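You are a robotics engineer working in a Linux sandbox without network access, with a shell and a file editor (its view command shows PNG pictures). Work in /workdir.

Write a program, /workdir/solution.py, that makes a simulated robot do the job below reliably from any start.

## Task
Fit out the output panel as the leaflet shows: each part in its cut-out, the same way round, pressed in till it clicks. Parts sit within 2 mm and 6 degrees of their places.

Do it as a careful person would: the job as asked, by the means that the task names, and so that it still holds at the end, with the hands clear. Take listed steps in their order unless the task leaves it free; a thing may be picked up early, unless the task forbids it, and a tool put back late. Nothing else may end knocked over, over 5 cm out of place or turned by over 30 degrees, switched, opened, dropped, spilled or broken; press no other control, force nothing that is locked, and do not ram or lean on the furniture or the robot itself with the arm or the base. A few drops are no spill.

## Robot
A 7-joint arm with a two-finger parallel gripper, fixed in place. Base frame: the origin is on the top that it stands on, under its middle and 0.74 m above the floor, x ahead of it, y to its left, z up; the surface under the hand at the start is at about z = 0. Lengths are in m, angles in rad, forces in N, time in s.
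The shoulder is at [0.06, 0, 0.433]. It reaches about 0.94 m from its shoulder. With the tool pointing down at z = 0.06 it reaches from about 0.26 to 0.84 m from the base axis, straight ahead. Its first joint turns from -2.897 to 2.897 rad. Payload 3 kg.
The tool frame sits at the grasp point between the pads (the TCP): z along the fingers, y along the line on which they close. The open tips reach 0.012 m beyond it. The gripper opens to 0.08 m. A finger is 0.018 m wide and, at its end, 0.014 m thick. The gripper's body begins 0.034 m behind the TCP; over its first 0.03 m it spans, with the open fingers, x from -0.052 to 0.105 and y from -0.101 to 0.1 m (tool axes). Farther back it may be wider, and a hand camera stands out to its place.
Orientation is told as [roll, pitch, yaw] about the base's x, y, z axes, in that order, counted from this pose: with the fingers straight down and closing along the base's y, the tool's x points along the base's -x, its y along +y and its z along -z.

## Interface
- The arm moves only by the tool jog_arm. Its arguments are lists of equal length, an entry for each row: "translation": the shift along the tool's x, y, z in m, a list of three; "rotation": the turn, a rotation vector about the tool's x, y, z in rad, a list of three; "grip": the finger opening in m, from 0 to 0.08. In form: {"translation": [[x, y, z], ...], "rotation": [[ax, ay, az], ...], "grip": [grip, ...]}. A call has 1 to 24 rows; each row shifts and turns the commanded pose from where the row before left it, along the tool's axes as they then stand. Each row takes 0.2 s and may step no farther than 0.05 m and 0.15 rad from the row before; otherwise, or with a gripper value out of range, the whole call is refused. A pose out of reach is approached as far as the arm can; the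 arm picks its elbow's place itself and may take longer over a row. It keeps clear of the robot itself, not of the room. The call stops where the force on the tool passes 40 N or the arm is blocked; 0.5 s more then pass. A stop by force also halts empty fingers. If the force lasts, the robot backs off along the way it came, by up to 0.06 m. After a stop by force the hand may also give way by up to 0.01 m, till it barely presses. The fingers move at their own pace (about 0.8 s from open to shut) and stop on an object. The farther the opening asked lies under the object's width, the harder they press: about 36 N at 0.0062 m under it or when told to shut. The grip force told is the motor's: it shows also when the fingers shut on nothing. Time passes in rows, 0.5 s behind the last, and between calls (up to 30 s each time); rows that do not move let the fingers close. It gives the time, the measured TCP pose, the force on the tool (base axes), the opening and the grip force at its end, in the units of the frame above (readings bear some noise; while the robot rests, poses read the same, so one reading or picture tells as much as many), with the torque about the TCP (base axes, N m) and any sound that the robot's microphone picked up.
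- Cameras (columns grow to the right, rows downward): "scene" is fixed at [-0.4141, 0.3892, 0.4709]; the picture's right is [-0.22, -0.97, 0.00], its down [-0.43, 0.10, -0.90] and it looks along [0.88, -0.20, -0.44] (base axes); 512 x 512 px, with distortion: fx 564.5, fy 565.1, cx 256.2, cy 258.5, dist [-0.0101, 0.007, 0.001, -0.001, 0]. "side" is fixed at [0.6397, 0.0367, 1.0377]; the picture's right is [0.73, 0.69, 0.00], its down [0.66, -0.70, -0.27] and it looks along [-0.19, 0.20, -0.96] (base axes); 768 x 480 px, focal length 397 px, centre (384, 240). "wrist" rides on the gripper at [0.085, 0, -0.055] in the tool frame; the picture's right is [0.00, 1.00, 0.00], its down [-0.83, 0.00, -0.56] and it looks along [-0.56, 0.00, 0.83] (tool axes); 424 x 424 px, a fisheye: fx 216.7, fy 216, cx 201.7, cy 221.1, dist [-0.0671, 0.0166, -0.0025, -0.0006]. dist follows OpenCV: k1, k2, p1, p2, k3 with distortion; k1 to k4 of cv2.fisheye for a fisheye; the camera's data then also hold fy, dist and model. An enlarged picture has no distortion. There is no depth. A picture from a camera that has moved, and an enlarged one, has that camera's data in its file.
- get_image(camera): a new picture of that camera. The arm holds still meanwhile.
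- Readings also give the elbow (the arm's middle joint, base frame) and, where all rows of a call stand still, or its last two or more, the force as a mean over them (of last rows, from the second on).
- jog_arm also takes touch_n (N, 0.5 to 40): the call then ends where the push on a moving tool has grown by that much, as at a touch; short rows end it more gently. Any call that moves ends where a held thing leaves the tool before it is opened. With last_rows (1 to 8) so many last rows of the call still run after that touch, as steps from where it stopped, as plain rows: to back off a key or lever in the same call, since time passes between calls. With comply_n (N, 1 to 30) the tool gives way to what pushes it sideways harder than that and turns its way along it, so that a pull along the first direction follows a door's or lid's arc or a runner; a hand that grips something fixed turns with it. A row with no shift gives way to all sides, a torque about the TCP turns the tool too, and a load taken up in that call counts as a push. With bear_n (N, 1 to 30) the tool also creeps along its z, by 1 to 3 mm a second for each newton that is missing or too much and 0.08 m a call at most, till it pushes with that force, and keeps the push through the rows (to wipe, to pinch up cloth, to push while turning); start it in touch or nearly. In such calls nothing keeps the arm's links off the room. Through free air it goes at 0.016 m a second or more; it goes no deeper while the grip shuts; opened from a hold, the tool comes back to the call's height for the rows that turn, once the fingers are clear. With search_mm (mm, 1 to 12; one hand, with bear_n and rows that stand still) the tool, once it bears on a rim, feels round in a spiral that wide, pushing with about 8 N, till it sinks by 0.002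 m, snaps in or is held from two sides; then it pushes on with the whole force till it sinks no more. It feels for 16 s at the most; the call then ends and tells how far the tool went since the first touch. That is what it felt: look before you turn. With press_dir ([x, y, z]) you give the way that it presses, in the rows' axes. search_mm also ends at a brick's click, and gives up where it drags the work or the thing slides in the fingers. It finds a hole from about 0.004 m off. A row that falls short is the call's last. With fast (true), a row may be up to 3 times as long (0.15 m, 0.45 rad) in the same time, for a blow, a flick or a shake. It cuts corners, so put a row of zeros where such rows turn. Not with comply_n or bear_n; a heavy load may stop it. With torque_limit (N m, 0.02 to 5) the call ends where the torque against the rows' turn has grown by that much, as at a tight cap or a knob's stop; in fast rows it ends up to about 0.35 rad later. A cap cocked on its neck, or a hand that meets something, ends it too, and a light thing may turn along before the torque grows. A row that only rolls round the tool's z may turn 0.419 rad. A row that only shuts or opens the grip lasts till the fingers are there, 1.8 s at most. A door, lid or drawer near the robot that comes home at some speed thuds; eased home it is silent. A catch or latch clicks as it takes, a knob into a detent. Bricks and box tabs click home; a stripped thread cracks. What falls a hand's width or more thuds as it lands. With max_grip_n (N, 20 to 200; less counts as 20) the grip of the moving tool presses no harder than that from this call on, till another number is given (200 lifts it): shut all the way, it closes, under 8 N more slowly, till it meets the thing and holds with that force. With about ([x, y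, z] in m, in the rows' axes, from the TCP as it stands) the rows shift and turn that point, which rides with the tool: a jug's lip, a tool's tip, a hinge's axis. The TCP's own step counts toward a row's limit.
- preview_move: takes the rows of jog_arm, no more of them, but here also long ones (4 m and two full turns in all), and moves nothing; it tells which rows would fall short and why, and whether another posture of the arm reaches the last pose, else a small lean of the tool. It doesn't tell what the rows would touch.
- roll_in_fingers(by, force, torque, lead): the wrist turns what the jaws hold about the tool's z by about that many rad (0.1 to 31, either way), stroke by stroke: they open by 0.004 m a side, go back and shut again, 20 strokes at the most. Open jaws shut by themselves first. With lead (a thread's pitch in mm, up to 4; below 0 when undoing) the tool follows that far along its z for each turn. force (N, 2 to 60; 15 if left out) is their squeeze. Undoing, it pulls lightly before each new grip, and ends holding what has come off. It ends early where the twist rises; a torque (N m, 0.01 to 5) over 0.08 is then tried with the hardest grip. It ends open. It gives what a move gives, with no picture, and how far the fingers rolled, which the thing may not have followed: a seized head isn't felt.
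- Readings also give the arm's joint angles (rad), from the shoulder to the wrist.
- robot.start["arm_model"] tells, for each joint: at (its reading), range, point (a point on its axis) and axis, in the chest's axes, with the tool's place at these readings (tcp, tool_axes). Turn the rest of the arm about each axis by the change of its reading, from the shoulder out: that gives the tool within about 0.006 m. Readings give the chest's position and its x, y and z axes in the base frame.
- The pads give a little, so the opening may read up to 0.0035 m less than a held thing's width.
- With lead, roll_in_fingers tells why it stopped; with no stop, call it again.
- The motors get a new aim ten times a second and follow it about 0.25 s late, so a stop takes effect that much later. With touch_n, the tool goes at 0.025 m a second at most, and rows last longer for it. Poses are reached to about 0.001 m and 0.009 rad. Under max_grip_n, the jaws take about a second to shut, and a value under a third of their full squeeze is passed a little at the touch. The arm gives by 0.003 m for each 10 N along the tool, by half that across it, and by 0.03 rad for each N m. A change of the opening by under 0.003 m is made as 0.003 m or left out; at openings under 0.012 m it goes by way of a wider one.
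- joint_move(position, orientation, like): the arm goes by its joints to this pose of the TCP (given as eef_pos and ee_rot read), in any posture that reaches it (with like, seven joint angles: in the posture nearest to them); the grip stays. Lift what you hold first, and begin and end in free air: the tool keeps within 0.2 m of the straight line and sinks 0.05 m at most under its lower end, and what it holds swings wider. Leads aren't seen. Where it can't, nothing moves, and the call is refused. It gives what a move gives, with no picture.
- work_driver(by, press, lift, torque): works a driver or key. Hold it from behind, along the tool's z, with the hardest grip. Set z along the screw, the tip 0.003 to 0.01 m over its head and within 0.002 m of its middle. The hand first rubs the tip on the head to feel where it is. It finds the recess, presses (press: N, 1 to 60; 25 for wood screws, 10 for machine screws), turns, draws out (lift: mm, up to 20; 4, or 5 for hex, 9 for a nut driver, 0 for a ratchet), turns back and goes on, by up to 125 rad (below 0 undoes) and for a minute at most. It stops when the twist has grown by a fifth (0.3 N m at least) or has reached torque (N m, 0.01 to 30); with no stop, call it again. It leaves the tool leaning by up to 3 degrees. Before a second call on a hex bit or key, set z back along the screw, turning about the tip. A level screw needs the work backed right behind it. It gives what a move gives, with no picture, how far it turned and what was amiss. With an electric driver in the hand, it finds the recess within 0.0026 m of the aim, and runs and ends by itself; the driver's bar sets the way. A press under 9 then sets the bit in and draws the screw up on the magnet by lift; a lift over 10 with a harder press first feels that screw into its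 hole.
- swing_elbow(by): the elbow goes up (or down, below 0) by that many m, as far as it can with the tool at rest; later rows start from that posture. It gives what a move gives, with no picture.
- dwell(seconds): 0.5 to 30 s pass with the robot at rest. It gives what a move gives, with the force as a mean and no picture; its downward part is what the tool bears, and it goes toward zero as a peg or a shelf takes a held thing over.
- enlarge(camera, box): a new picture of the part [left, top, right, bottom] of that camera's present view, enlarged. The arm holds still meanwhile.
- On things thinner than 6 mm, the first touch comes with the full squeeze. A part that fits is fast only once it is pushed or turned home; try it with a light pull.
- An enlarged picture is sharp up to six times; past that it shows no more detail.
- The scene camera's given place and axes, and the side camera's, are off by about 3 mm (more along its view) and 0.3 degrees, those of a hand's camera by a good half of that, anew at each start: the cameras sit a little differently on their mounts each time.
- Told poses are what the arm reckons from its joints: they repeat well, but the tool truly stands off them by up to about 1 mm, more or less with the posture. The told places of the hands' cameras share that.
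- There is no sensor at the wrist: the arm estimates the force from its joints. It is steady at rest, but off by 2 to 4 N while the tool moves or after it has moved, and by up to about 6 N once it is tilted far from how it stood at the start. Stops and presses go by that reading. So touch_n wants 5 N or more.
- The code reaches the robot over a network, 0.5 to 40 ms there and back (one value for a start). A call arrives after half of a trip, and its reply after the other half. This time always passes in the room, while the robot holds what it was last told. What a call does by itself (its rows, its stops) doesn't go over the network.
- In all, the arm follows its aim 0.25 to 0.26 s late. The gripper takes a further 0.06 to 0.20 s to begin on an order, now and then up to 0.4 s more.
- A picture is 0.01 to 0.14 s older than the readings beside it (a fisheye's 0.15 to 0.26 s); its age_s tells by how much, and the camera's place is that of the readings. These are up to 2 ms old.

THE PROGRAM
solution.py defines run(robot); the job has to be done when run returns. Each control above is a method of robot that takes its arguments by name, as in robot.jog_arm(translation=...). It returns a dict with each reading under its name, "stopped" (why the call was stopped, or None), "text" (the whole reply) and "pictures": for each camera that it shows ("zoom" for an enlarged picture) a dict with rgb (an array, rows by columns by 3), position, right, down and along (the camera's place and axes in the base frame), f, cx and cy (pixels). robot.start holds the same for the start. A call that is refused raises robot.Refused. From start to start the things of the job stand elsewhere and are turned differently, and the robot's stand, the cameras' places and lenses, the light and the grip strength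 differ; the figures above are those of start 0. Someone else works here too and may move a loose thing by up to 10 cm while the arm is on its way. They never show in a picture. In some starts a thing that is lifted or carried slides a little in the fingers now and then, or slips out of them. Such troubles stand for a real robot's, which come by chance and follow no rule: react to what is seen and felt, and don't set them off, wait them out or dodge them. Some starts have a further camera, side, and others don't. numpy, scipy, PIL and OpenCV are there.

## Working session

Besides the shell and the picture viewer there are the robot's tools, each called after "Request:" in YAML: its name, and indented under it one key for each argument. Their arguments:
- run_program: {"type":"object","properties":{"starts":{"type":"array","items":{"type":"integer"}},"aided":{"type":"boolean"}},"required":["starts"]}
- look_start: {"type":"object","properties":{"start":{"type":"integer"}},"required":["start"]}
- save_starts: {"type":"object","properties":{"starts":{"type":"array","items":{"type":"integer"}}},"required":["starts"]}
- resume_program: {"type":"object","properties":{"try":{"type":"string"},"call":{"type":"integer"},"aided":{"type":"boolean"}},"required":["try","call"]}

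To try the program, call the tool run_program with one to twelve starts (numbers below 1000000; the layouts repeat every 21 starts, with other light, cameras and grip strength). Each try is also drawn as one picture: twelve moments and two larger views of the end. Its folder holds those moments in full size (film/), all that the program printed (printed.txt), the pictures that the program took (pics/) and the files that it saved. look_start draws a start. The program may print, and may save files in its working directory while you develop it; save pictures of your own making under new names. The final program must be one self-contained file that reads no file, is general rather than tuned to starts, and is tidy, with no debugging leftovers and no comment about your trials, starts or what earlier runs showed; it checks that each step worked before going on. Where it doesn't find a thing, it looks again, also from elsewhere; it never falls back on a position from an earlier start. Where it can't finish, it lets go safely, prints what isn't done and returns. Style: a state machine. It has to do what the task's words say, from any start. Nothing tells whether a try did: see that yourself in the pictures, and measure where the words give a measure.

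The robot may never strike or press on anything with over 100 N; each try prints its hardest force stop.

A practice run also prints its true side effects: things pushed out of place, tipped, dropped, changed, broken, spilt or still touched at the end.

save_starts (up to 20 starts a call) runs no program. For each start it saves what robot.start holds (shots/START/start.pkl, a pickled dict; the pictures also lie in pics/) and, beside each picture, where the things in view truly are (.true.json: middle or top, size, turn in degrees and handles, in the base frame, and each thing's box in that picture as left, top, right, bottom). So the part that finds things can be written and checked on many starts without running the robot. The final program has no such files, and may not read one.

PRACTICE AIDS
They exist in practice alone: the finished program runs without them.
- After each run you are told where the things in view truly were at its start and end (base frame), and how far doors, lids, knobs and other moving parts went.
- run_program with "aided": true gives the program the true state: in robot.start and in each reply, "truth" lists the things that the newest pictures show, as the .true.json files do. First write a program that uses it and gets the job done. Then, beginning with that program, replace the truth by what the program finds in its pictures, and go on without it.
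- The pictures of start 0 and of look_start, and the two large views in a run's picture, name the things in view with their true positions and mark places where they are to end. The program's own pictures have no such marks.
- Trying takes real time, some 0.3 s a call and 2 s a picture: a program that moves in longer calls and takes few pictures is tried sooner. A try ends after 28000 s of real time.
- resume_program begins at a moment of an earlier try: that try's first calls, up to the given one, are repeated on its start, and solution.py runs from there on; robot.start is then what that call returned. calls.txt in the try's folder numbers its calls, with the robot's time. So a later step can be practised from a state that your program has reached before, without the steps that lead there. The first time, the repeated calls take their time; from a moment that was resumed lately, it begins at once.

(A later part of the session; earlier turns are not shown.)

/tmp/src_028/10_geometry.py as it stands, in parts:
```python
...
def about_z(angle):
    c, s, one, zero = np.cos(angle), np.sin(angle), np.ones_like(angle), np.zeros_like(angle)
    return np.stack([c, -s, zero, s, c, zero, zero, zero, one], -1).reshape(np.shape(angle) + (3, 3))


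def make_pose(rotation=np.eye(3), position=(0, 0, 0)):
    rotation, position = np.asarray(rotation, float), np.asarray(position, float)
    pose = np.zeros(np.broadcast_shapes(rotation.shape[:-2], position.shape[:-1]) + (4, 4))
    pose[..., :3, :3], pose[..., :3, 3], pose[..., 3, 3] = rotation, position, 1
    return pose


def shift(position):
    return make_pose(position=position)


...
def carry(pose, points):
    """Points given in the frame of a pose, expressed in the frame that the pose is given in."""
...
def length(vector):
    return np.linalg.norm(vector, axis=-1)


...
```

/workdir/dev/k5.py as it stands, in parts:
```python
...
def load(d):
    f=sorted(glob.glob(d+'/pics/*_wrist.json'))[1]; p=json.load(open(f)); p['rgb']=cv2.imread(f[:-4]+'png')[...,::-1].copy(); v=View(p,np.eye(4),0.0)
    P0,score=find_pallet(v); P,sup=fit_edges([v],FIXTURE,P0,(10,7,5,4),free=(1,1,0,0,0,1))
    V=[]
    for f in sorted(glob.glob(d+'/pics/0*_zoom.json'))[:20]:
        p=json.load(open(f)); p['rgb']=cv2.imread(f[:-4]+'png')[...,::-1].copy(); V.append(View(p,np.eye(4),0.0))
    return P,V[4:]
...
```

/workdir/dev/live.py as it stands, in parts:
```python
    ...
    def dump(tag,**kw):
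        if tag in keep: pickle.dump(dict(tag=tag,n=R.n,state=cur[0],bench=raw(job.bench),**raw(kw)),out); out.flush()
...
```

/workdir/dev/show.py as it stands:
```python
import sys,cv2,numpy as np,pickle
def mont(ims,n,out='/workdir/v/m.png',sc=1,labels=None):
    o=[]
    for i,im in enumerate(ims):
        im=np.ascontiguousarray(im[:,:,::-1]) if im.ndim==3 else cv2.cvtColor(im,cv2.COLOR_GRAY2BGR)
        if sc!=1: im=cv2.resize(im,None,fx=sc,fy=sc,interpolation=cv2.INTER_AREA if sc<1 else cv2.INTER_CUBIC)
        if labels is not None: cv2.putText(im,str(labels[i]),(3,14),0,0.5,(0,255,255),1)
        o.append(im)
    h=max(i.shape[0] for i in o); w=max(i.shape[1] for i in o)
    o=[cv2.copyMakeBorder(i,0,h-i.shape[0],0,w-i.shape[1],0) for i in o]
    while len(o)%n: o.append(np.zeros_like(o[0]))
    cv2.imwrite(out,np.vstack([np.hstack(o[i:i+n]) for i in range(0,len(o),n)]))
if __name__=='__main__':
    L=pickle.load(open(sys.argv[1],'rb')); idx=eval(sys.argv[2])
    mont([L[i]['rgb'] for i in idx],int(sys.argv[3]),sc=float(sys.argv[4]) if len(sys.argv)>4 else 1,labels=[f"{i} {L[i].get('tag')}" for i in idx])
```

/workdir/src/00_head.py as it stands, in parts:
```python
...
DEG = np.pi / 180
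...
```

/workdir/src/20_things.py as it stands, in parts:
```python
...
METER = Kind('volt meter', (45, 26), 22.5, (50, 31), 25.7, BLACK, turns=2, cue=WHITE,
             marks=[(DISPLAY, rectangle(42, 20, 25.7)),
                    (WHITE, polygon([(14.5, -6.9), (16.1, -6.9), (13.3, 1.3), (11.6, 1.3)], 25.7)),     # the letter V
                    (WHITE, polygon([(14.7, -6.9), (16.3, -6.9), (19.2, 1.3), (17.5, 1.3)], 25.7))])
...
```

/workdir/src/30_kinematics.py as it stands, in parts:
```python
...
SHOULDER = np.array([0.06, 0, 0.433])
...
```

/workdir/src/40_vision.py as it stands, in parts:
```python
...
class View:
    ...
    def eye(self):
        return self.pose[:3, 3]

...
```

```bash
cd /workdir && cat dev/resume_159.py; echo ------; cat dev/stub.py; echo ------; cat dev/live.py; echo -----; cat dev/u5.py; echo -----; cat src/20_things.py; cat src/60_arm.py
```

```text
import sys; sys.path.insert(0,'/workdir/dev')
import live, lib, pickle, k4
from lib import *
def run(robot):
    s=159
    H=pickle.load(open('/workdir/dev/hard.pkl','rb'))[s]; b,p,sl=k4.hard(s)
    robot.start.setdefault('pictures',{}); robot.start['pictures']['wrist']=robot.get_image(camera='wrist')['pictures']['wrist']
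    def prep(job):
        job.bench=b; job.part=p; job.arm.mount=H['mount']; job.arm.grip=job.arm.opening; job.regions=[]
        job.rise=lambda: job.inspect
    live.go(robot,stop_after=H['nf']+1,prep=prep)
------
import sys; sys.path.insert(0,'/workdir/dev')
import live
def run(robot): live.go(robot,keep=('find_in_hand','still_there','sits_right','panel','plan','interpret'))
------
"""Runs the job from src with logging."""
import lib, pickle, traceback, copy
from lib import *
from rec import Rec
def raw(x):
    if isinstance(x,View): d=dict(x.__dict__); d['_tones']={}; d.pop('hand',None); return ('view',d)
    if isinstance(x,Part): return ('part',x.kind.name,x.pose.copy())
    if isinstance(x,Bench): return dict(pallet=x.pallet,leaflet=x.leaflet,white=x.white,loose=[raw(p) for p in x.loose],fitted=[(SLOTS.index(s),p.pose) for s,p in x.fitted.items()])
    if isinstance(x,dict): return {k:raw(v) for k,v in x.items()}
    if isinstance(x,(list,tuple)): return [raw(v) for v in x]
    return x
def go(robot,keep=('find_in_hand','still_there','sits_right','panel'),stop_after=None,prep=None):
    R=Rec(robot); job=lib.Job(R); out=open('rec.pkl','wb'); cur=['']; trail=[]
    def dump(tag,**kw):
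        if tag in keep: pickle.dump(dict(tag=tag,n=R.n,state=cur[0],bench=raw(job.bench),**raw(kw)),out); out.flush()
    def pp(p):
        c=carry(invert(job.bench.pallet),p.centre)/MM; return f'{p.kind.name.split()[-1]}({c[0]:.1f},{c[1]:.1f},{c[2]:.1f} t{p.tilt/DEG:.0f}{"" if p.facing_known else "?"})'
    def delta(a,b,frame): # b relative to a in frame axes: mm, deg
        return np.r_[(b[:3,3]-a[:3,3])@frame/MM, turn_vector(b[:3,:3]@a[:3,:3].T)@frame/DEG].round(2)
    fe=lib.fit_edges
    def fit_edges(views,shape,pose,reaches,screens=(),free=(1,)*6,axes=np.eye(3)):
        p,s=fe(views,shape,pose,reaches,screens,free,axes)
        if cur[0] not in('search','inspect'):
            M=shift(shape.middle) if shape.radius<0.1 else shift([job.slot.x*MM,job.slot.y*MM,.048]) if job.slot and job.bench and shape is PANEL_EDGES else np.eye(4)
            R.log(f'     fit {"panel" if shape.radius>.1 else "part"} n={len(views)} free={"".join(str(int(f)) for f in free)} d={delta(pose@M,p@M,views[-1].tool[:3,:3])} sup={s:.2f}')
            if shape is PANEL_EDGES: dump('panel',views=views,pose=pose,got=p)
        return p,s
    lib.fit_edges=fit_edges
    it=lib.interpret
    def interpret(views,bench,middle,reach,rng):
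        dump('interpret',views=views,middle=middle,reach=reach); t=time.time()
        f,left=it(views,bench,middle,reach,rng); R.log('     found',len(views),'views',[pp(p) for p in f],'left',[(carry(invert(bench.pallet),x)/MM).round() for x in left],f'{time.time()-t:.1f}s'); return f,left
    lib.interpret=interpret
    fh=lib.find_in_hand
    def find_in_hand(view,part,likely,bench):
        c=cur[0]; cur[0]='search'; p,s=fh(view,part,likely,bench); cur[0]=c; dump('find_in_hand',view=view,kind=part.kind.name,expected=part.pose,got=p,likely=likely)
        d=delta(part.pose@shift(part.kind.shape.middle),p@shift(part.kind.shape.middle),view.tool[:3,:3]); R.log(f'     fit phand {d} sup={s:.2f}')
        if max(abs(d[:3]))>2 or max(abs(d[3:]))>6: trail.append(f'slid({d[0]:.0f},{d[2]:.0f},{length(d[3:]):.0f}|{s:.1f})')
        return p,s
    lib.find_in_hand=find_in_hand
    st=job.still_there
    def still_there(views):
        before=job.part.pose; dump('still_there',views=views,part=job.part)
        area,shown=skin_of(job.part.kind,400).agreement(before,[Evidence(views[-1],job.bench,[job.part])])
        r=st(views); R.log(f'     still_there {r} {area:.0f}/{shown:.0f}'); return r
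    job.still_there=still_there
    sr=job.sits_right
    def sits_right(slot,views):
        r=sr(slot,views); dump('sits_right',views=views,slot=SLOTS.index(slot)); R.log('     sits_right',slot.kind.name,r); return r
    job.sits_right=sits_right
    ln=job.arm.line
    def line(goal,*a,**k):
        r=ln(goal,*a,**k); R.log(f'        line ok={r} err={delta(goal,job.arm.pose,np.eye(3))}'); return r
    job.arm.line=line
    pd=lib.plan_drag
    def plan_drag(part,bench):
        r=pd(part,bench); trail.append('DRAG' if not (r and r.pinched) else 'PINCH')
        if r: R.log('     drag pinched',r.pinched,'tilt',round(angle_between(r.station.tool[:3,2],-Z)/DEG),'part in tool',(carry(invert(r.station.tool),part.centre)/MM).round(1),'axis',(part.pose[:3,2]@r.station.tool[:3,:3]).round(2),'pull',(r.pull/MM).round(),'lane',unit((r.station.mouth-r.station.tool)[:3,3]).round(1))
        return r
    lib.plan_drag=plan_drag
    def wrap(name):
        f=getattr(job,name)
        def g():
            cur[0]=name; R.log(f'== {name} real={time.time()-R.t0:.0f} #{R.n}',pp(job.part) if job.part else '')
            if name=='plan': dump('plan',part=job.part)
            if name=='reach':
                m=job.move; G=m.grasp.poses[0]; T=m.pick.tool; Q=m.placing.station.tool
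                txt=('F' if m.placing.slot else 'T')+f'{job.part.tilt/DEG:.0f}'
                trail.append(job.part.kind.name.split()[-1][:3]+txt)
                R.log(f'     move {txt} w={m.grasp.widths[0]/MM:.0f} open={m.pick.opening/MM:.0f} at={(G[:3,3]/MM).round()} tw={pose_gap(job.part.pose@G,T)[1]/DEG:.0f} tilt {angle_between(T[:3,2],-Z)/DEG:.0f}->{angle_between(Q[:3,2],-Z)/DEG:.0f} lean {angle_between(m.placing.goal[:3,2],Z)/DEG:.0f} to {(carry(invert(job.bench.pallet),m.placing.goal[:3,3])/MM).round()} cost {m.pick.cost:.1f}+{m.placing.station.cost:.1f} lane={unit((m.pick.mouth-T)[:3,3]).round(1)}')
            if name in('withdraw','back_off','let_go'): trail.append(name.upper())
            if stop_after and name=='choose' and len(job.bench.fitted)>=stop_after: return None
            try: return f()
            except Exception: R.log(traceback.format_exc()); trail.append('EXC'); raise
        g.__name__=name; setattr(job,name,g)
    for name in STATES: wrap(name)
    lo=job.lose
    def lose(p): trail.append('LOSE@'+cur[0]); R.log('     LOSE'); return lo(p)
    job.lose=lose
    if prep: prep(job)
    try: job.run()
    except Exception: R.log(traceback.format_exc()); print(traceback.format_exc()[-600:])
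    R.log('TRAIL',' '.join(trail),f'real={time.time()-R.t0:.0f} calls={R.n} fitted={len(job.bench.fitted) if job.bench else 0}')
    print(' '.join(trail),f'real={time.time()-R.t0:.0f}')
import re
_src=open('/workdir/src/80_job.py').read()
STATES=[n for n in re.findall(r'(?<!@property)\n    def (\w+)\(self\):',_src) if n not in('run','report','count_pick','glance','measure_hold','put_down_here')]
-----
from u4 import *
rng=np.random.default_rng(int(sys.argv[1]))
for i in range(16):
    x=rng.uniform(0.095,0.15); y=rng.uniform(0.09,0.135); yaw=rng.uniform(0,90)
    b,p=b159((x,y),yaw)
    if clearance(p.kind.boxes.at(raised(p.pose,.003)[None]),b.obstacles([p]))[0]<0: continue
    m=plan_move(p,SLOTS[1],b)
    print(round(x,3),round(y,3),round(yaw),'PLAN tw%.0f'%(pose_gap(p.pose@m.grasp.poses[0],m.pick.tool)[1]/DEG) if m else sim(b,p,SLOTS[1]),flush=True)
-----
# ---------------------------------------------------------------------------------------------
# The parts and the bench.  A part's frame lies in the middle of its foot with z through its face;
# fitted, it has the pallet's axes: x from the outlets to the switch, y towards the leaflet.
# ---------------------------------------------------------------------------------------------

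BLACK, WHITE, RED, BLUE, GREEN, METAL, DISPLAY, TABLE, PALLET, TRAY, PANEL, HOLE, UNKNOWN = range(13)
PART_MATERIALS = 7
CHAMFER, CHAMFER_HEIGHT = 1.5, 3.0      # mm, at the foot of every part
PANEL_TOP = 48.0                        # mm


class Kind:
    """A type of part: a black body under a flange, both round or both square.  Measures in mm.

    `turns` is the number of ways in which it fits its cut-out; where it matters which, `cue` is
    the material of the marks that tell.  Where a control stands on the flange, `ledge` is how far
    the fingertips may reach in from its rim to press the part home.
    """

    def __init__(self, name, body, neck, flange, face, material, tops=(), marks=(),
                 turns=1, cue=None, ledge=np.inf):
        self.name, self.body, self.neck, self.flange, self.face = name, body, neck, flange, face
        self.turns, self.cue, self.ledge = turns, cue, ledge
        self.round = len(body) == 1
        trunk = Block(BLACK, outline(body, 0, CHAMFER), outline(body, CHAMFER_HEIGHT), outline(body, neck))
        collar = Block(material, outline(flange, neck, 0.5), outline(flange, neck + 0.5),
                       outline(flange, face - 0.5), outline(flange, face, 0.5))
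        self.shape = Shape([trunk, collar, *tops], marks)
        self.boxes = Boxes.around(self.shape.blocks)
        self.height = self.shape.corners[:, 2].max() / MM


OUTLET = Kind('mains outlet', (40, 40), 24, (46, 46), 28, WHITE, turns=4, cue=BLACK,
              marks=[(BLACK, rectangle(3, 9, 28, 0, 9)),
                     (BLACK, circle(5.8, 28, -10, -7, 12)), (BLACK, circle(5.8, 28, 10, -7, 12))])
METER = Kind('volt meter', (45, 26), 22.5, (50, 31), 25.7, BLACK, turns=2, cue=WHITE,
             marks=[(DISPLAY, rectangle(42, 20, 25.7)),
                    (WHITE, polygon([(14.5, -6.9), (16.1, -6.9), (13.3, 1.3), (11.6, 1.3)], 25.7)),     # the letter V
                    (WHITE, polygon([(14.7, -6.9), (16.3, -6.9), (19.2, 1.3), (17.5, 1.3)], 25.7))])
MODULE = Kind('charging module', (31, 17), 26, (36, 22), 29.3, BLUE, turns=2,
              marks=[(METAL, rectangle(13.7, 6.4, 29.3, x)) for x in (-7.5, 7.5)])
ROCKER = Kind('rocker switch', (22, 28), 24, (26, 32), 27, BLACK, turns=2, cue=WHITE, ledge=2.3,
              tops=[Block(RED, rectangle(18, 12, 27, 0, -6), rectangle(18, 12, (33, 33, 29, 29), 0, -6)),
                    Block(RED, rectangle(18, 12, 27, 0, 6), rectangle(18, 12, 29, 0, 6))],
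              marks=[(WHITE, rectangle(1.6, 6, 29, 0, 6.6))])
LAMP = Kind('pilot lamp', (13,), 24, (17,), 27, GREEN,
            tops=[Block(GREEN, circle(13.3, 27), circle(13.25, 30.3), circle(11, 33.2), circle(6, 34))])
BREAKER = Kind('reset breaker', (16,), 28, (22,), 32, METAL, ledge=4.0,
               tops=[Block(BLACK, circle(9.5, 32), circle(9.5, 38.3), circle(8.1, 39))])
KINDS = [OUTLET, METER, MODULE, ROCKER, LAMP, BREAKER]


@dataclass(frozen=True)
class Slot:
    """A cut-out, its place on the pallet in mm and the kind of part that belongs in it."""
    kind: Kind
    x: float
    y: float

    def rim(self, grown=0.0):
        return outline(self.kind.body, PANEL_TOP, -0.25 - grown, self.x, self.y)

    @property
    def seat(self):
        """The pose of the fitted part on the pallet."""
        return shift(np.array([self.x, self.y, PANEL_TOP - self.kind.neck]) * MM)


SLOTS = [Slot(OUTLET, -90, -2), Slot(OUTLET, -32, -2), Slot(METER, 36, 22), Slot(MODULE, 36, -26),
         Slot(ROCKER, 98, 20), Slot(LAMP, 109, -27), Slot(BREAKER, 80, -27)]    # the leaflet's order

POCKETS = [rectangle(42, 42, 22, -250, 45), rectangle(42, 42, 22, -250, -45), rectangle(47, 28, 22, 225, 55),
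           rectangle(33, 19, 22, 225, -5), rectangle(18, 18, 22, 225, -60), rectangle(24, 30, 22, 290, 55),
           rectangle(15, 15, 22, 292, -45)]
TABLE_TOP = box_block(TABLE, (-680, 680), (-390, 390), (-200, 0))
PALLET_BLOCKS = [box_block(PALLET, (-340, 340), (-120, 120), (0, 14)),
                 box_block(TRAY, (-290, -210), (-85, 85), (14, 22)),
                 box_block(TRAY, (190, 322), (-90, 90), (14, 22)),
                 box_block(TRAY, (-140, 140), (-66, 66), (14, 45))]
SHEET = box_block(PANEL, (-128, 128), (-54, 54), (44, PANEL_TOP))
FIXTURE = Shape([TABLE_TOP, *PALLET_BLOCKS, SHEET],
                marks=[(PALLET, ring) for ring in POCKETS] + [(HOLE, slot.rim(1)) for slot in SLOTS],
                edges=[block.edges for block in (*PALLET_BLOCKS, SHEET)], spacing=6 * MM)
PANEL_EDGES = Shape([SHEET], spacing=1.5 * MM,
                    edges=[Edges.printed(SHEET.corners[4:]), *(Edges.opening(slot.rim(), 2 * MM) for slot in SLOTS)])
SHEET_SCREEN = Shape([SHEET], spacing=1.0)
FIXTURE_BOXES = Boxes.join([Boxes.around([*PALLET_BLOCKS, SHEET]),
                            Boxes.of(((-1500, 1500), (-1500, 1500), (-200, 0)),     # table
                                     ((-1500, 1500), (380, 600), (0, 1500)),        # wall behind
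                                     ((660, 900), (-1500, 1500), (0, 1500)))])      # wall beside

# The leaflet's frame lies in the middle of its lower edge; the board leans back over its foot.
LEAFLET_LEAN = make_pose(turn(60 * DEG * X), 5 * MM * Z)
LEAFLET_FACE = carry(LEAFLET_LEAN, rectangle(420, 300, 0, 0, 150))
LEAFLET = Shape([Block(UNKNOWN, rectangle(420, 192, 0, 0, 96), LEAFLET_FACE)],
                edges=[Edges.printed(LEAFLET_FACE + 0.3 * MM * Z)], spacing=6 * MM)
LEAFLET_BOXES = Boxes.join([Boxes.of(((-213, 213), (-5, 304), (-10, 3))).at(LEAFLET_LEAN),
                            Boxes.of(((-213, 213), (0, 196), (0, 5)))])


def ground_map(holes=()):
    """Heights of the table, the pallet and what is fixed to it, on a 1 mm raster."""
    heights = np.zeros((800, 1400), np.float32)
    for ring in (*(block.corners[4:] for block in (*PALLET_BLOCKS, SHEET)), *(p - 8 * MM * Z for p in POCKETS), *holes):
        corners = np.round(ring[:, :2] / MM + (700, 400)).astype(np.int32)
        cv2.fillConvexPoly(heights, corners, float(ring[0, 2]))
    return heights


GROUND = ground_map()
LOW_GROUND = cv2.erode(ground_map([slot.rim() - 30 * MM * Z for slot in SLOTS]), np.ones((5, 5)))


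def ground_height(points, heights=GROUND):
    """Height of the ground under points in the pallet's frame."""
    return heights[np.clip(points[..., 1] / MM + 400.5, 0, 799).astype(int),
                   np.clip(points[..., 0] / MM + 700.5, 0, 1399).astype(int)]
# ---------------------------------------------------------------------------------------------
# Moving the arm and taking pictures
# ---------------------------------------------------------------------------------------------

TRAVEL_ROOM = 12 * MM
SEATING_FORCE = 15.0        # N, enough once a part has snapped in


def room_to_move(joints, bulk, obstacles):
    """For each posture, the least gap between the obstacles and the arm with `bulk` on its tool."""
    return np.minimum(clearance(bulk.at(tool_pose(joints)), obstacles), clearance(arm_boxes(joints), obstacles))


def joint_path(start, end):
    return np.linspace(start, end, int(length(end - start) / 0.02) + 2)


def routes(start, goal, bulk, obstacles):
    """Yields clear ways between two postures as lists of postures, the shortest first.

    Near an end that is tight itself a way may be as tight, and it may leave a box that the arm's
    own coarse boxes overlap at the outset.
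    """
    obstacles = obstacles.only([clearance(arm_boxes(start[None]), obstacles.only([i]))[0] > 0
                                for i in range(len(obstacles.halves))])
    ends = np.array([start, goal])
    end_room = room_to_move(ends, bulk, obstacles)

    def is_clear(path):
        needed = (end_room - 2 * MM + 0.04 * length(path[:, None] - ends)).min(1)
        return room_to_move(path, bulk, obstacles) >= np.minimum(needed, TRAVEL_ROOM)

    near = np.repeat(ends, 3, 0)
    lifted, cost = best_postures(raised(tool_pose(near), np.tile([0.04, 0.1, 0.2], 2)), near)
    tucked = [[heading, lean, 0, elbow, 0, wrist, end[6]]
              for heading in (*(ends[:, 0] + ends[:, 2]), -0.8, 0, 0.8) for end in ends
              for lean, elbow, wrist in ((0.1, 2.0, 1.0), (-0.2, 2.5, 0.85), (-0.6, 2.65, 1.1))]
    stops = np.vstack([lifted[np.isfinite(cost)], tucked])
    stops = np.vstack([ends, stops[is_clear(stops)]])
    costs = length(stops[:, None] - stops) + 0.3
    checked = set()
    for _ in range(150):
        before = dijkstra(costs, indices=1, return_predecessors=True)[1]
        if before[0] < 0:
            return
        way = [0]
        while way[-1] != 1:
            way.append(before[way[-1]])
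        for leg in zip(way, way[1:]):
            if leg not in checked and not is_clear(joint_path(*stops[list(leg)])).all():
                break
            checked.add(leg)
        else:
            yield stops[way[1:]]
            leg = tuple(way[:2])
        costs[leg] = costs[leg[::-1]] = np.inf


def pieces(start, end):
    """Postures that cut a move by joints into parts in which the tool stays near a straight line."""
    path = tool_pose(np.linspace(start, end, 13))[:, :3, 3]
    bulge = length(path - np.linspace(path[0], path[-1], 13)).max()
    sag = min(path[0, 2], path[-1, 2]) - path[:, 2].min()
    if bulge < 0.12 and sag < 0.03:
        return [end]
    return pieces(start, (start + end) / 2) + pieces((start + end) / 2, end)


class Arm:
    """The robot's controls in terms of poses.  `aim` is the pose last commanded."""

    def __init__(self, robot):
        self.robot = robot
        self.mount = np.eye(4)
        self.load = None
        self.snaps = 0
        self.read(robot.start)
        self.aim, self.grip = self.pose, FULL_OPENING
        self.lens = View(robot.start['pictures']['wrist'], self.mount, self.opening)

    def read(self, reply):
        self.reply = reply
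        self.pose = make_pose(Rotation.from_euler('xyz', reply['ee_rot']).as_matrix() @ TOOL_DOWN, reply['eef_pos'])
        self.joints = np.array(reply['joint angles'])
        self.opening = reply['opening']
        self.force = np.array(reply['wrist_force'])
        self.snaps += any(sound in str(reply.get('heard')) for sound in ('snap', 'click'))

    @property
    def bulk(self):
        """The hand and what it holds, in the tool's frame."""
        return Boxes.join([HAND_BOXES, finger_boxes(self.opening)] + ([self.load] if self.load else []))

    def line(self, goal, step=0.02, **options):
        """Moves the tool along a straight line; tells whether it got to the end."""
        distance, angle = pose_gap(self.aim, goal)
        count = int(max(1, np.ceil(distance / step), np.ceil(angle / 0.1)))
        twist = turn_vector(self.aim[:3, :3].T @ goal[:3, :3]) / count
        stride = (goal[:3, 3] - self.aim[:3, 3]) / count
        shifts = (stride @ (self.aim[:3, :3] @ turn(np.outer(np.arange(count), twist)))).tolist()
        for first in range(0, count, 24):
            rows = shifts[first:first + 24]
            self.read(self.robot.jog_arm(translation=rows, rotation=[twist.tolist()] * len(rows),
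                                         grip=[self.grip] * len(rows), **options))
            if self.reply['stopped'] or 'out of reach' in self.reply['text']:
                self.aim = self.pose
                return False
        self.aim = goal
        return True

    def set_grip(self, opening, **options):
        self.grip = float(np.clip(opening, 0, FULL_OPENING))
        self.read(self.robot.jog_arm(translation=[[0, 0, 0]], rotation=[[0, 0, 0]], grip=[self.grip], **options))

    def feel_for_hole(self):
        """Bears down lightly and feels round till what the hand holds sinks in."""
        self.read(self.robot.jog_arm(translation=[[0, 0, 0]] * 2, rotation=[[0, 0, 0]] * 2, grip=[self.grip] * 2,
                                     bear_n=10, search_mm=4, press_dir=(-self.pose[2, :3]).tolist()))
        self.aim = self.pose

    def push_down(self, lowest, force, wobble=0.0):
        """Goes down in small steps till the tool is at the lowest height or bears with the force.

        The arm bends aside under load, which would jam a part, so the aim goes with any side force.
        """
        spot, snaps, depth, aside = self.aim, self.snaps, 1.5 * MM, np.zeros(3)
        going = self.line(raised(spot, -depth))
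        idle = self.force
        for step in range(40):
            load, left = self.force - idle, self.pose[2, 3] - lowest
            enough = min(force, 37 - idle[2], SEATING_FORCE if self.snaps > snaps else np.inf)
            if not going or left < 0.5 * MM or load[2] > enough:
                return
            touching = length(load) > 4
            aside += touching * 0.15 * MM * load + 0.3 * (spot - self.pose)[:3, 3]
            aside = np.clip(aside * (1 - Z), -4 * MM, 4 * MM)
            depth += min(1.1 * MM if touching else 2 * MM, left)
            going = self.line(shift(aside + touching * wobble * about_z(2.4 * step) @ X - depth * Z) @ spot)

    def ease_off(self):
        """Takes the load off the tool where it stands."""
        if pose_gap(self.aim, self.pose)[0] > 1 * MM:
            self.line(make_pose(self.aim[:3, :3], self.pose[:3, 3]))

    def settle(self):
        self.read(self.robot.dwell(seconds=0.5))

    def swing(self, joints):
        """Moves by joints, in halves where the robot finds no way at once; tells whether it got there."""
        ahead = pieces(self.joints, joints)
        while ahead:
            goal = tool_pose(ahead[0])
            angles = Rotation.from_matrix(goal[:3, :3] @ TOOL_DOWN).as_euler('xyz')
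            try:
                self.read(self.robot.joint_move(position=goal[:3, 3].tolist(), orientation=angles.tolist(),
                                                like=ahead[0].tolist()))
            except self.robot.Refused:
                if length(ahead[0] - self.joints) < 0.3 or len(ahead) > 12:
                    return False
                ahead.insert(0, (self.joints + ahead[0]) / 2)
                continue
            self.aim = self.pose if self.reply['stopped'] else goal
            if self.reply['stopped']:
                return False
            ahead.pop(0)
        return True

    def travel(self, joints, obstacles):
        """Goes to a posture round the obstacles; tells whether the arm got there."""
        for attempt in range(3):
            way = next(islice(routes(self.joints, joints, self.bulk, obstacles), attempt, None), None)
            if way is None:
                return False
            if all(self.swing(posture) for posture in way):
                return True
            if self.reply['stopped']:
                return False
        return False

    def overview(self):
        """The whole picture of the hand's camera."""
        self.settle()
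        return View(self.robot.get_image(camera='wrist')['pictures']['wrist'], self.mount, self.opening)

    def close_up(self, point, radius):
        """An enlarged picture of a ball round a point."""
        self.lens.pose = self.pose @ CAMERA_IN_TOOL @ self.mount
        ball = carry(invert(self.lens.pose), point + radius * sphere_points(60))
        plane = np.clip(ball[:, :2] / np.maximum(ball[:, 2:], 1e-3), -1.7, 1.7)
        frame = grid(*np.linspace(plane.min(0), plane.max(0), 7).T, [1.0])
        u, v = self.lens.project(carry(self.lens.pose, frame)).T.reshape(2, 7, 7) + 0.5
        low, high = np.array([u[0].max(), v[:, 0].max()]), np.array([u[-1].min(), v[:, -1].min()])
        half = np.maximum((high - low) / 2, 16)
        middle = np.clip((low + high) / 2, half, self.lens.size - half)
        box = [int(round(edge)) for edge in (*(middle - half), *(middle + half))]
        return View(self.robot.enlarge(camera='wrist', box=box)['pictures']['zoom'], self.mount, self.opening)

    def look_round(self, bench, spots, radius, distance, slants):
        """Close-ups of the spots from as many places as there are slants, well apart."""
        spots = np.array(spots)
        target = spots.mean(0)
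        azimuth, slant, far = grid(np.arange(0, 360, 15) * DEG, np.array([5, 20, 35, 48, 60]) * DEG, [1, 1.3, 1.7]).T
        level = about_z(azimuth) @ TOOL_DOWN
        sight = (level @ about_y(-slant))[:, :, 2]
        eyes = target - (distance * far)[:, None] * sight
        over_fingers = max(0, (length(spots - target).max() + radius) / distance - 0.3)
        axes = level @ about_y(CAMERA_SLANT - slant - 0.8 * over_fingers) @ CAMERA_IN_TOOL[:3, :3]
        joints, cost = best_postures(make_pose(axes, eyes) @ invert(CAMERA_IN_TOOL))
        obstacles = bench.obstacles()
        cost = 0.25 * cost + 0.8 * (far - 1)
        cost[room_to_move(joints, self.bulk, obstacles) < 1.5 * TRAVEL_ROOM] = np.inf
        ring = (0.7 if len(spots) > 1 else 0.25) * radius * np.array([X, Y, -X, -Y, 0 * Z])
        in_sight = bench.in_sight(eyes, (spots[:, None] + ring).reshape(-1, 3))
        wanted, apart = np.ones(in_sight.shape[1]), np.full(len(cost), 55 * DEG)
        views, slants = [], list(slants)
        for _ in range(len(slants) + 4):
            total = (cost + 0.05 * length(joints - self.joints) + 0.7 * np.abs(slant - slants[0] * DEG)
                     - 1.3 * apart - 2.5 * in_sight @ wanted / wanted.sum())
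            best = total.argmin()
            if not np.isfinite(total[best]):
                break
            cost[best] = np.inf
            if self.travel(joints[best], obstacles):
                self.settle()
                views += [self.close_up(spot, radius) for spot in spots]
                apart = np.minimum(apart, angle_between(sight, sight[best]))
                wanted[in_sight[best]] *= 0.4
                slants.pop(0)
                if not slants:
                    break
        return views
```

```bash
cd /workdir && cp dev/stub.py solution.py && cat dev/u4.py && cat dev/k4.py
```

```text
from u1 import *
import k4, mc
def sim(b,p,sl):
    out=[]
    for k in range(3):
        t=time.time(); d=plan_drag(p,b); t=time.time()-t
        if not d: return out+['NODRAG']
        st,pull=d.station,d.pull; out.append(f'{"PINCH" if d.pinched else "bear"} tilt{angle_between(st.tool[:3,2],-Z)/DEG:.0f} op{st.opening/MM:.0f} lane{unit((st.mouth-st.tool)[:3,3])[2]:.1f} pull{(pull@b.pallet[:3,:3]/MM)[:2].round()} c{st.cost:.1f} {t:.0f}s'); p.pose=shift(pull)@p.pose
        if plan_transfer(p,b): return out+['OK']
    return out+['NEVER']
if __name__=='__main__':
  if sys.argv[1]=='hard':
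    for s in (127,85,138,159): print(s,sim(*k4.hard(s)))
  else:
    C=pickle.load(open('mc.pkl','rb'))
    for i in [14,32,36,50,51,62,66,67,72,139,140,169,171,207,213,217,227,257,276,327,342,343,354,367,371,380,389,446,448,456,472,479,492,506,512,515,532,540,550,553,579,584,590,593,595][int(sys.argv[1])::2]:
        s,k,p=C[i]; b,part=mc.scene(s,k); part.pose=p
        print(i,s,part.kind.name.split()[-1],f't{part.tilt/DEG:.0f}',f'{length(part.centre-SHOULDER):.3f}',*(sim(b,part,SLOTS[k])),flush=True)
from lib import *
def hard(s):
    H=pickle.load(open('/workdir/dev/hard.pkl','rb'))[s]; b=Bench(H['pallet']); b.leaflet=H['leaflet']; b.white=H['white']
    b.fitted={sl:Part(sl.kind,b.pallet@sl.seat) for sl in SLOTS[:H['nf']]}; p=Part(BYNAME[H['kind']],H['pose'],True); b.loose=[p]; return b,p,SLOTS[H['nf']]
if __name__=='__main__':
    b,p,sl=hard(138); print(plan_move(p,sl,b))
    g=any_grasps(p.kind); T=p.pose@g.poses; k=(T[:,2,2]<0)&(abs(T[:,2,1])<.8); T=T[k]; g=g[k]; ob=b.obstacles([p])
    for name,B in (('fingers',finger_boxes(g.spans,2*MM)),('hand',HAND_BOXES)):
        c=clearance(B.at(T),ob); print(name,np.sort(c)[::-1][:10]/MM,(c>0).sum())
```

Request:
run_program:
  starts: [172]

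```text
start 172: the program ran to its end; ended at 859 s after 711 calls; force stops 0; side effects: none; picture: runs/043_start172/film.png
truly, at the start (base frame, m): mains outlet middle [0.296, -0.054, 0.028], turned -67.0 degrees; mains outlet middle [0.283, 0.064, 0.028], turned -45.0 degrees; volt meter middle [0.815, -0.278, 0.014], turned -115.0 degrees; charging module middle [0.736, -0.162, 0.024], turned -82.0 degrees; rocker switch middle [0.735, -0.247, 0.031], turned -45.0 degrees; reset breaker middle [0.582, -0.224, 0.024], turned -134.0 degrees; pilot lamp middle [0.585, -0.364, 0.008], turned -126.0 degrees
truly, at the end (base frame, m): mains outlet middle [0.467, -0.06, 0.038], turned -45.0 degrees; mains outlet middle [0.426, -0.019, 0.038], turned -45.0 degrees; volt meter middle [0.532, -0.091, 0.039], turned -45.0 degrees; charging module middle [0.498, -0.125, 0.037], turned 134.0 degrees; rocker switch middle [0.574, -0.137, 0.041], turned -45.0 degrees; reset breaker middle [0.528, -0.157, 0.04], turned 149.0 degrees; pilot lamp middle [0.549, -0.177, 0.041], turned -29.0 degrees; output panel middle [0.491, -0.081, 0.042], turned -45.0 degrees; output panel pallet middle [0.491, -0.081, 0.023], turned -45.0 degrees; panel leaflet middle [0.734, 0.06, 0.133], turned -44.0 degrees
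Fitted: mains outlet
Fitted: mains outlet
Fitted: volt meter
Fitted: charging module
Fitted: rocker switch
Fitted: pilot lamp
Fitted: reset breaker
All parts are fitted.
outF0 outF0 metT83 metT83 metF1 modT83 modF0 swiF0 lamT85 slid(-0,-0,16|0.9) lamT86 lamF1 breT84 breF0 real=849
```

```bash
cd /workdir && cp dev/built_042.py solution.py && ls runs | tail -2 && ls runs/043_start172 && tail -40 runs/043_start172/log.txt | cut -c1-220
```

```text
042_start173
043_start172
calls.txt
film
film.png
log.txt
pics
printed.txt
rec.pkl
solution.py
     sits_right mains outlet True
     fit part n=4 free=110001 d=[-0.27  0.02 -0.02 -0.01  0.    0.09] sup=0.66
     fit part n=4 free=110001 d=[-0.08  0.12 -0.01  0.   -0.   -0.01] sup=0.34
     fit part n=4 free=110001 d=[-1.37 -1.22 -0.09  0.01 -0.   -0.07] sup=0.37
     fit part n=4 free=110001 d=[ 0.37 -0.59  0.03  0.03 -0.   -0.41] sup=0.24
     fit part n=4 free=111111 d=[-0.27  0.01  0.22  0.09  0.01  0.08] sup=0.67
     fit part n=4 free=111111 d=[-0.29  0.06  0.2   1.83 -2.81  0.16] sup=0.62
     fit part n=4 free=111111 d=[-0.29  0.06  0.18  1.84 -2.74  0.12] sup=0.63
     fit part n=4 free=111111 d=[-0.3   0.08  0.2   1.91 -2.74  0.13] sup=0.64
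     sits_right mains outlet True
     fit part n=4 free=110001 d=[-0.   -0.   -0.    0.   -0.   -0.01] sup=0.61
     fit part n=4 free=110001 d=[-0.12 -0.26 -0.01 -0.04  0.    0.51] sup=0.42
     fit part n=4 free=110001 d=[ 0.71 -0.74  0.05 -0.03  0.    0.38] sup=0.33
     fit part n=4 free=110001 d=[ 0.39  0.35  0.03  0.01 -0.   -0.12] sup=0.26
     fit part n=4 free=111111 d=[-0.3   0.1  -0.44 -0.73 -0.35  0.01] sup=0.65
     fit part n=4 free=111111 d=[-0.19  0.12 -0.31 -0.67 -0.33 -0.  ] sup=0.61
     sits_right volt meter True
     fit part n=4 free=110001 d=[-0.41 -0.21 -0.03 -0.01  0.    0.18] sup=0.72
     fit part n=4 free=110001 d=[-0.38  0.32 -0.03 -0.05  0.    0.66] sup=0.41
     fit part n=4 free=110001 d=[ 0.37 -0.12  0.03 -0.04  0.    0.53] sup=0.27
     fit part n=4 free=110001 d=[ 0.32  0.91  0.02 -0.05  0.    0.71] sup=0.24
     sits_right charging module True
     fit part n=4 free=110001 d=[-0.44  0.24 -0.03 -0.01  0.    0.19] sup=0.71
     fit part n=4 free=110001 d=[-0.52 -0.22 -0.04 -0.05  0.    0.72] sup=0.40
     fit part n=4 free=110001 d=[-0.48  0.06 -0.04 -0.03  0.    0.4 ] sup=0.31
     fit part n=4 free=110001 d=[-0.6  -0.18 -0.04 -0.05  0.    0.73] sup=0.34
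     fit part n=4 free=111111 d=[-0.58 -0.02 -0.17  1.46 -0.44  0.15] sup=0.73
     fit part n=4 free=111111 d=[-0.68  0.1  -0.24 -0.06 -1.54  0.43] sup=0.61
     sits_right rocker switch True
     fit part n=4 free=110000 d=[-0.36 -0.11 -0.03  0.    0.   -0.  ] sup=0.74
     fit part n=4 free=110000 d=[-0.19 -1.18 -0.01  0.    0.    0.  ] sup=0.50
     fit part n=4 free=110000 d=[ 0.03 -0.05  0.   -0.    0.    0.  ] sup=0.26
     fit part n=4 free=110000 d=[-0.14 -0.06 -0.01 -0.    0.   -0.  ] sup=0.27
     sits_right pilot lamp True
     fit part n=4 free=110000 d=[-0.32 -0.16 -0.02  0.   -0.    0.  ] sup=0.56
     fit part n=4 free=110000 d=[-0.02 -0.01 -0.   -0.   -0.   -0.  ] sup=0.34
     fit part n=4 free=110000 d=[-0.2   0.09 -0.01 -0.    0.   -0.  ] sup=0.29
     fit part n=4 free=110000 d=[ 0.21 -0.69  0.02  0.    0.    0.  ] sup=0.29
     sits_right reset breaker True
TRAIL outF0 outF0 metT83 metT83 metF1 modT83 modF0 swiF0 lamT85 slid(-0,-0,16|0.9) lamT86 lamF1 breT84 breF0 real=849 calls=711 fitted=7
```

```bash
cd /workdir/dev && export OMP_NUM_THREADS=1 OPENBLAS_NUM_THREADS=1 && cat > h172.py <<'E'
from lib import *
recs=[]
f=open('/workdir/runs/043_start172/rec.pkl','rb')
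while True:
    try: r=pickle.load(f)
    except EOFError: break
    if r['tag']=='plan' and r['part'][1]=='volt meter': break
B=r['bench']; P=r['part'][2]
c=carry(P,METER.shape.middle); print(c)
P=shift(np.r_[0.896,-0.265,c[2]])@make_pose(about_z(-13*DEG))@shift(-c)@P
H=pickle.load(open('hard.pkl','rb')); print(H[159].keys())
H[172]=dict(pallet=B['pallet'],leaflet=B['leaflet'],white=B['white'],nf=2,kind='volt meter',pose=P,mount=np.eye(4),others=[x for x in B['loose'] if x[1]!='volt meter'])
pickle.dump(H,open('hard.pkl','wb'))
C=carry(P,METER.shape.corners); d=length(C-SHOULDER); print(np.sort(d)[:10], C[np.argsort(d)[:6]].round(3)); print(P.round(2))
E
python h172.py; cat mc.py | head -60
```

```text
[ 0.815 -0.278  0.014]
dict_keys(['pallet', 'leaflet', 'white', 'nf', 'kind', 'pose', 'mount'])
[0.949 0.951 0.962 0.963 0.964 0.964 0.965 0.965 0.966 0.966] [[ 0.872 -0.273  0.023]
 [ 0.873 -0.276  0.025]
 [ 0.874 -0.275  0.001]
 [ 0.898 -0.24   0.023]
 [ 0.887 -0.29   0.03 ]
 [ 0.887 -0.289  0.03 ]]
[[-0.62  0.1   0.78  0.89]
 [-0.79 -0.08 -0.61 -0.26]
 [-0.   -0.99  0.13  0.01]
 [ 0.    0.    0.    1.  ]]
"""Monte Carlo of moved parts: python mc.py make N | python mc.py plan a b"""
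from lib import *
R=pickle.load(open('poses.pkl','rb'))
LIE={'mains outlet':82,'volt meter':83,'charging module':83.5,'rocker switch':85,'pilot lamp':85.5,'reset breaker':84}
_D={}
def scene(s,k):
    if s not in _D: D=data(s); _D[s]=(D['pallet'],D['leaflet'],[t['name'] for t,V in D['parts']])
    P,L,N=_D[s]; b=Bench(P); b.leaflet=L; parts=sorted([Part(BYNAME[n],p,True) for n,p in zip(N,R[s])],key=lambda p:KINDS.index(p.kind))
    b.fitted={sl:Part(sl.kind,P@sl.seat) for sl in SLOTS[:k]}; b.loose=parts[k:]; return b,parts[k]
def rest(kind,up,yaw,xy,b):
    t=angle_between(up,Z)/DEG
    if t<40: up=Z
    elif t>150: up=-Z if kind is not ROCKER else up
    else:
        h=unit(up*(1-Z))
        if not kind.round: h=np.round(h*0.71/np.abs(h).max())
        a=LIE[kind.name]*DEG; up=np.sin(a)*unit(h)+np.cos(a)*Z
    p=shift([*xy,0])@make_pose(about_z(yaw))@standing(kind,up[None])[0]
    g=ground_height(carry(invert(b.pallet)@p,kind.shape.corners))
    if np.ptp(g)>0 or g[0]>0.03: return None
    return raised(p,float(g[0]))
if __name__=='__main__':
  if sys.argv[1]=='make':
    rng=np.random.default_rng(1); C=[]
    while len(C)<int(sys.argv[2]):
        s=int(rng.choice(list(R))); k=int(rng.integers(7)); b,part=scene(s,k)
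        for _ in range(30):
            a=rng.uniform(0,7); xy=part.centre[:2]+rng.uniform(.06,.1)*np.array([np.cos(a),np.sin(a)])
            p=rest(part.kind,part.pose[2,:3],rng.uniform(0,7),xy,b)
            if p is None or abs(carry(invert(b.pallet),p[:3,3])[1])>.36: continue
            if clearance(part.kind.boxes.at(raised(p,.003)[None]),b.obstacles([part]))[0]>0.001: C.append((s,k,p)); break
    pickle.dump(C,open('mc.pkl','wb'))
  else:
    C=pickle.load(open('mc.pkl','rb')); bad=[]
    for i in range(int(sys.argv[2]),int(sys.argv[3])):
        s,k,p=C[i]; b,part=scene(s,k); part.pose=p; t=time.time(); m=plan_move(part,SLOTS[k],b)
        if not m:
            b.loose=[part]; m2=plan_move(part,SLOTS[k],b)
            print(i,s,part.kind.name.split()[-1],f't{part.tilt/DEG:.0f}','base',(part.centre/MM).round(),'pal',(carry(invert(b.pallet),part.centre)/MM).round()[:2],f'reach {length(part.centre-SHOULDER):.3f}','neighbour' if m2 else '',f'{time.time()-t:.0f}s',flush=True)
```

```bash
cd /workdir/dev && export OMP_NUM_THREADS=1 OPENBLAS_NUM_THREADS=1 && (timeout 570 python u4.py 0 > /tmp/u0.txt 2>&1 & timeout 570 python u4.py 1 > /tmp/u1.txt 2>&1; wait); cat /tmp/u0.txt /tmp/u1.txt | sort -k5 -n | cut -c1-170
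```

```text
446 21 breaker t84 0.858 bear tilt32 op7 lane1.0 pull[ 25. -43.] c14.0 3s OK
66 8 meter t0 0.881 bear tilt24 op7 lane1.0 pull[-13. -48.] c13.9 5s OK
472 9 meter t0 0.898 bear tilt20 op7 lane1.0 pull[ -8. -29.] c13.2 7s OK
139 1 switch t0 0.904 NODRAG
448 8 meter t0 0.904 bear tilt40 op7 lane1.0 pull[-13. -48.] c14.8 6s OK
36 1 switch t0 0.915 NODRAG
342 14 switch t0 0.919 NODRAG
550 7 switch t85 0.926 bear tilt36 op7 lane1.0 pull[13.  7.] c14.2 5s bear tilt40 op7 lane1.0 pull[-15.   0.] c14.4 5s NODRAG
171 1 lamp t86 0.935 NODRAG
327 19 switch t0 0.936 NODRAG
540 14 switch t0 0.940 PINCH tilt36 op43 lane1.0 pull[-29.   8.] c5.9 2s OK
389 14 switch t0 0.942 NODRAG
532 7 switch t85 0.952 NODRAG
343 1 breaker t84 0.953 bear tilt44 op7 lane1.0 pull[-25. -43.] c18.3 3s OK
51 14 switch t0 0.956 NODRAG
584 2 switch t170 0.959 PINCH tilt36 op48 lane1.0 pull[-43. -25.] c5.7 10s OK
553 13 module t84 0.960 PINCH tilt42 op45 lane1.0 pull[-48. -13.] c8.2 9s OK
62 14 switch t0 0.961 NODRAG
367 10 switch t85 0.962 PINCH tilt42 op40 lane1.0 pull[-43. -25.] c7.9 9s OK
207 7 module t84 0.963 PINCH tilt36 op42 lane1.0 pull[-35.  35.] c7.1 7s OK
32 18 meter t0 0.963 bear tilt32 op7 lane1.0 pull[-13. -48.] c14.2 7s OK
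595 1 lamp t86 0.964 NODRAG
380 9 meter t0 0.965 bear tilt44 op7 lane1.0 pull[-35. -35.] c16.3 9s OK
479 3 module t180 0.965 PINCH tilt36 op31 lane1.0 pull[-43. -25.] c6.0 10s OK
72 13 switch t85 0.965 bear tilt40 op7 lane1.0 pull[-29.  -8.] c14.3 6s OK
257 13 module t84 0.966 NODRAG
227 18 module t180 0.967 NODRAG
354 2 switch t170 0.967 bear tilt40 op7 lane1.0 pull[-50.  -0.] c18.4 8s OK
67 4 meter t83 0.967 PINCH tilt36 op56 lane1.0 pull[-43. -25.] c6.7 6s OK
140 13 switch t85 0.968 bear tilt40 op7 lane1.0 pull[-43. -25.] c18.5 6s OK
276 6 module t84 0.968 NODRAG
593 7 module t84 0.968 NODRAG
456 18 module t180 0.969 NODRAG
515 7 switch t85 0.970 NODRAG
14 8 switch t85 0.971 NODRAG
492 7 module t84 0.971 NODRAG
512 10 switch t85 0.971 NODRAG
169 4 meter t83 0.972 bear tilt40 op7 lane1.0 pull[-25. -43.] c14.7 7s OK
590 9 meter t0 0.973 bear tilt40 op7 lane1.0 pull[-48. -13.] c18.7 11s OK
579 18 lamp t86 0.977 NODRAG
217 8 switch t85 0.978 NODRAG
371 4 meter t83 0.982 NODRAG
213 19 switch t0 0.984 NODRAG
506 10 switch t85 0.984 NODRAG
50 2 switch t170 0.986 NODRAG
```

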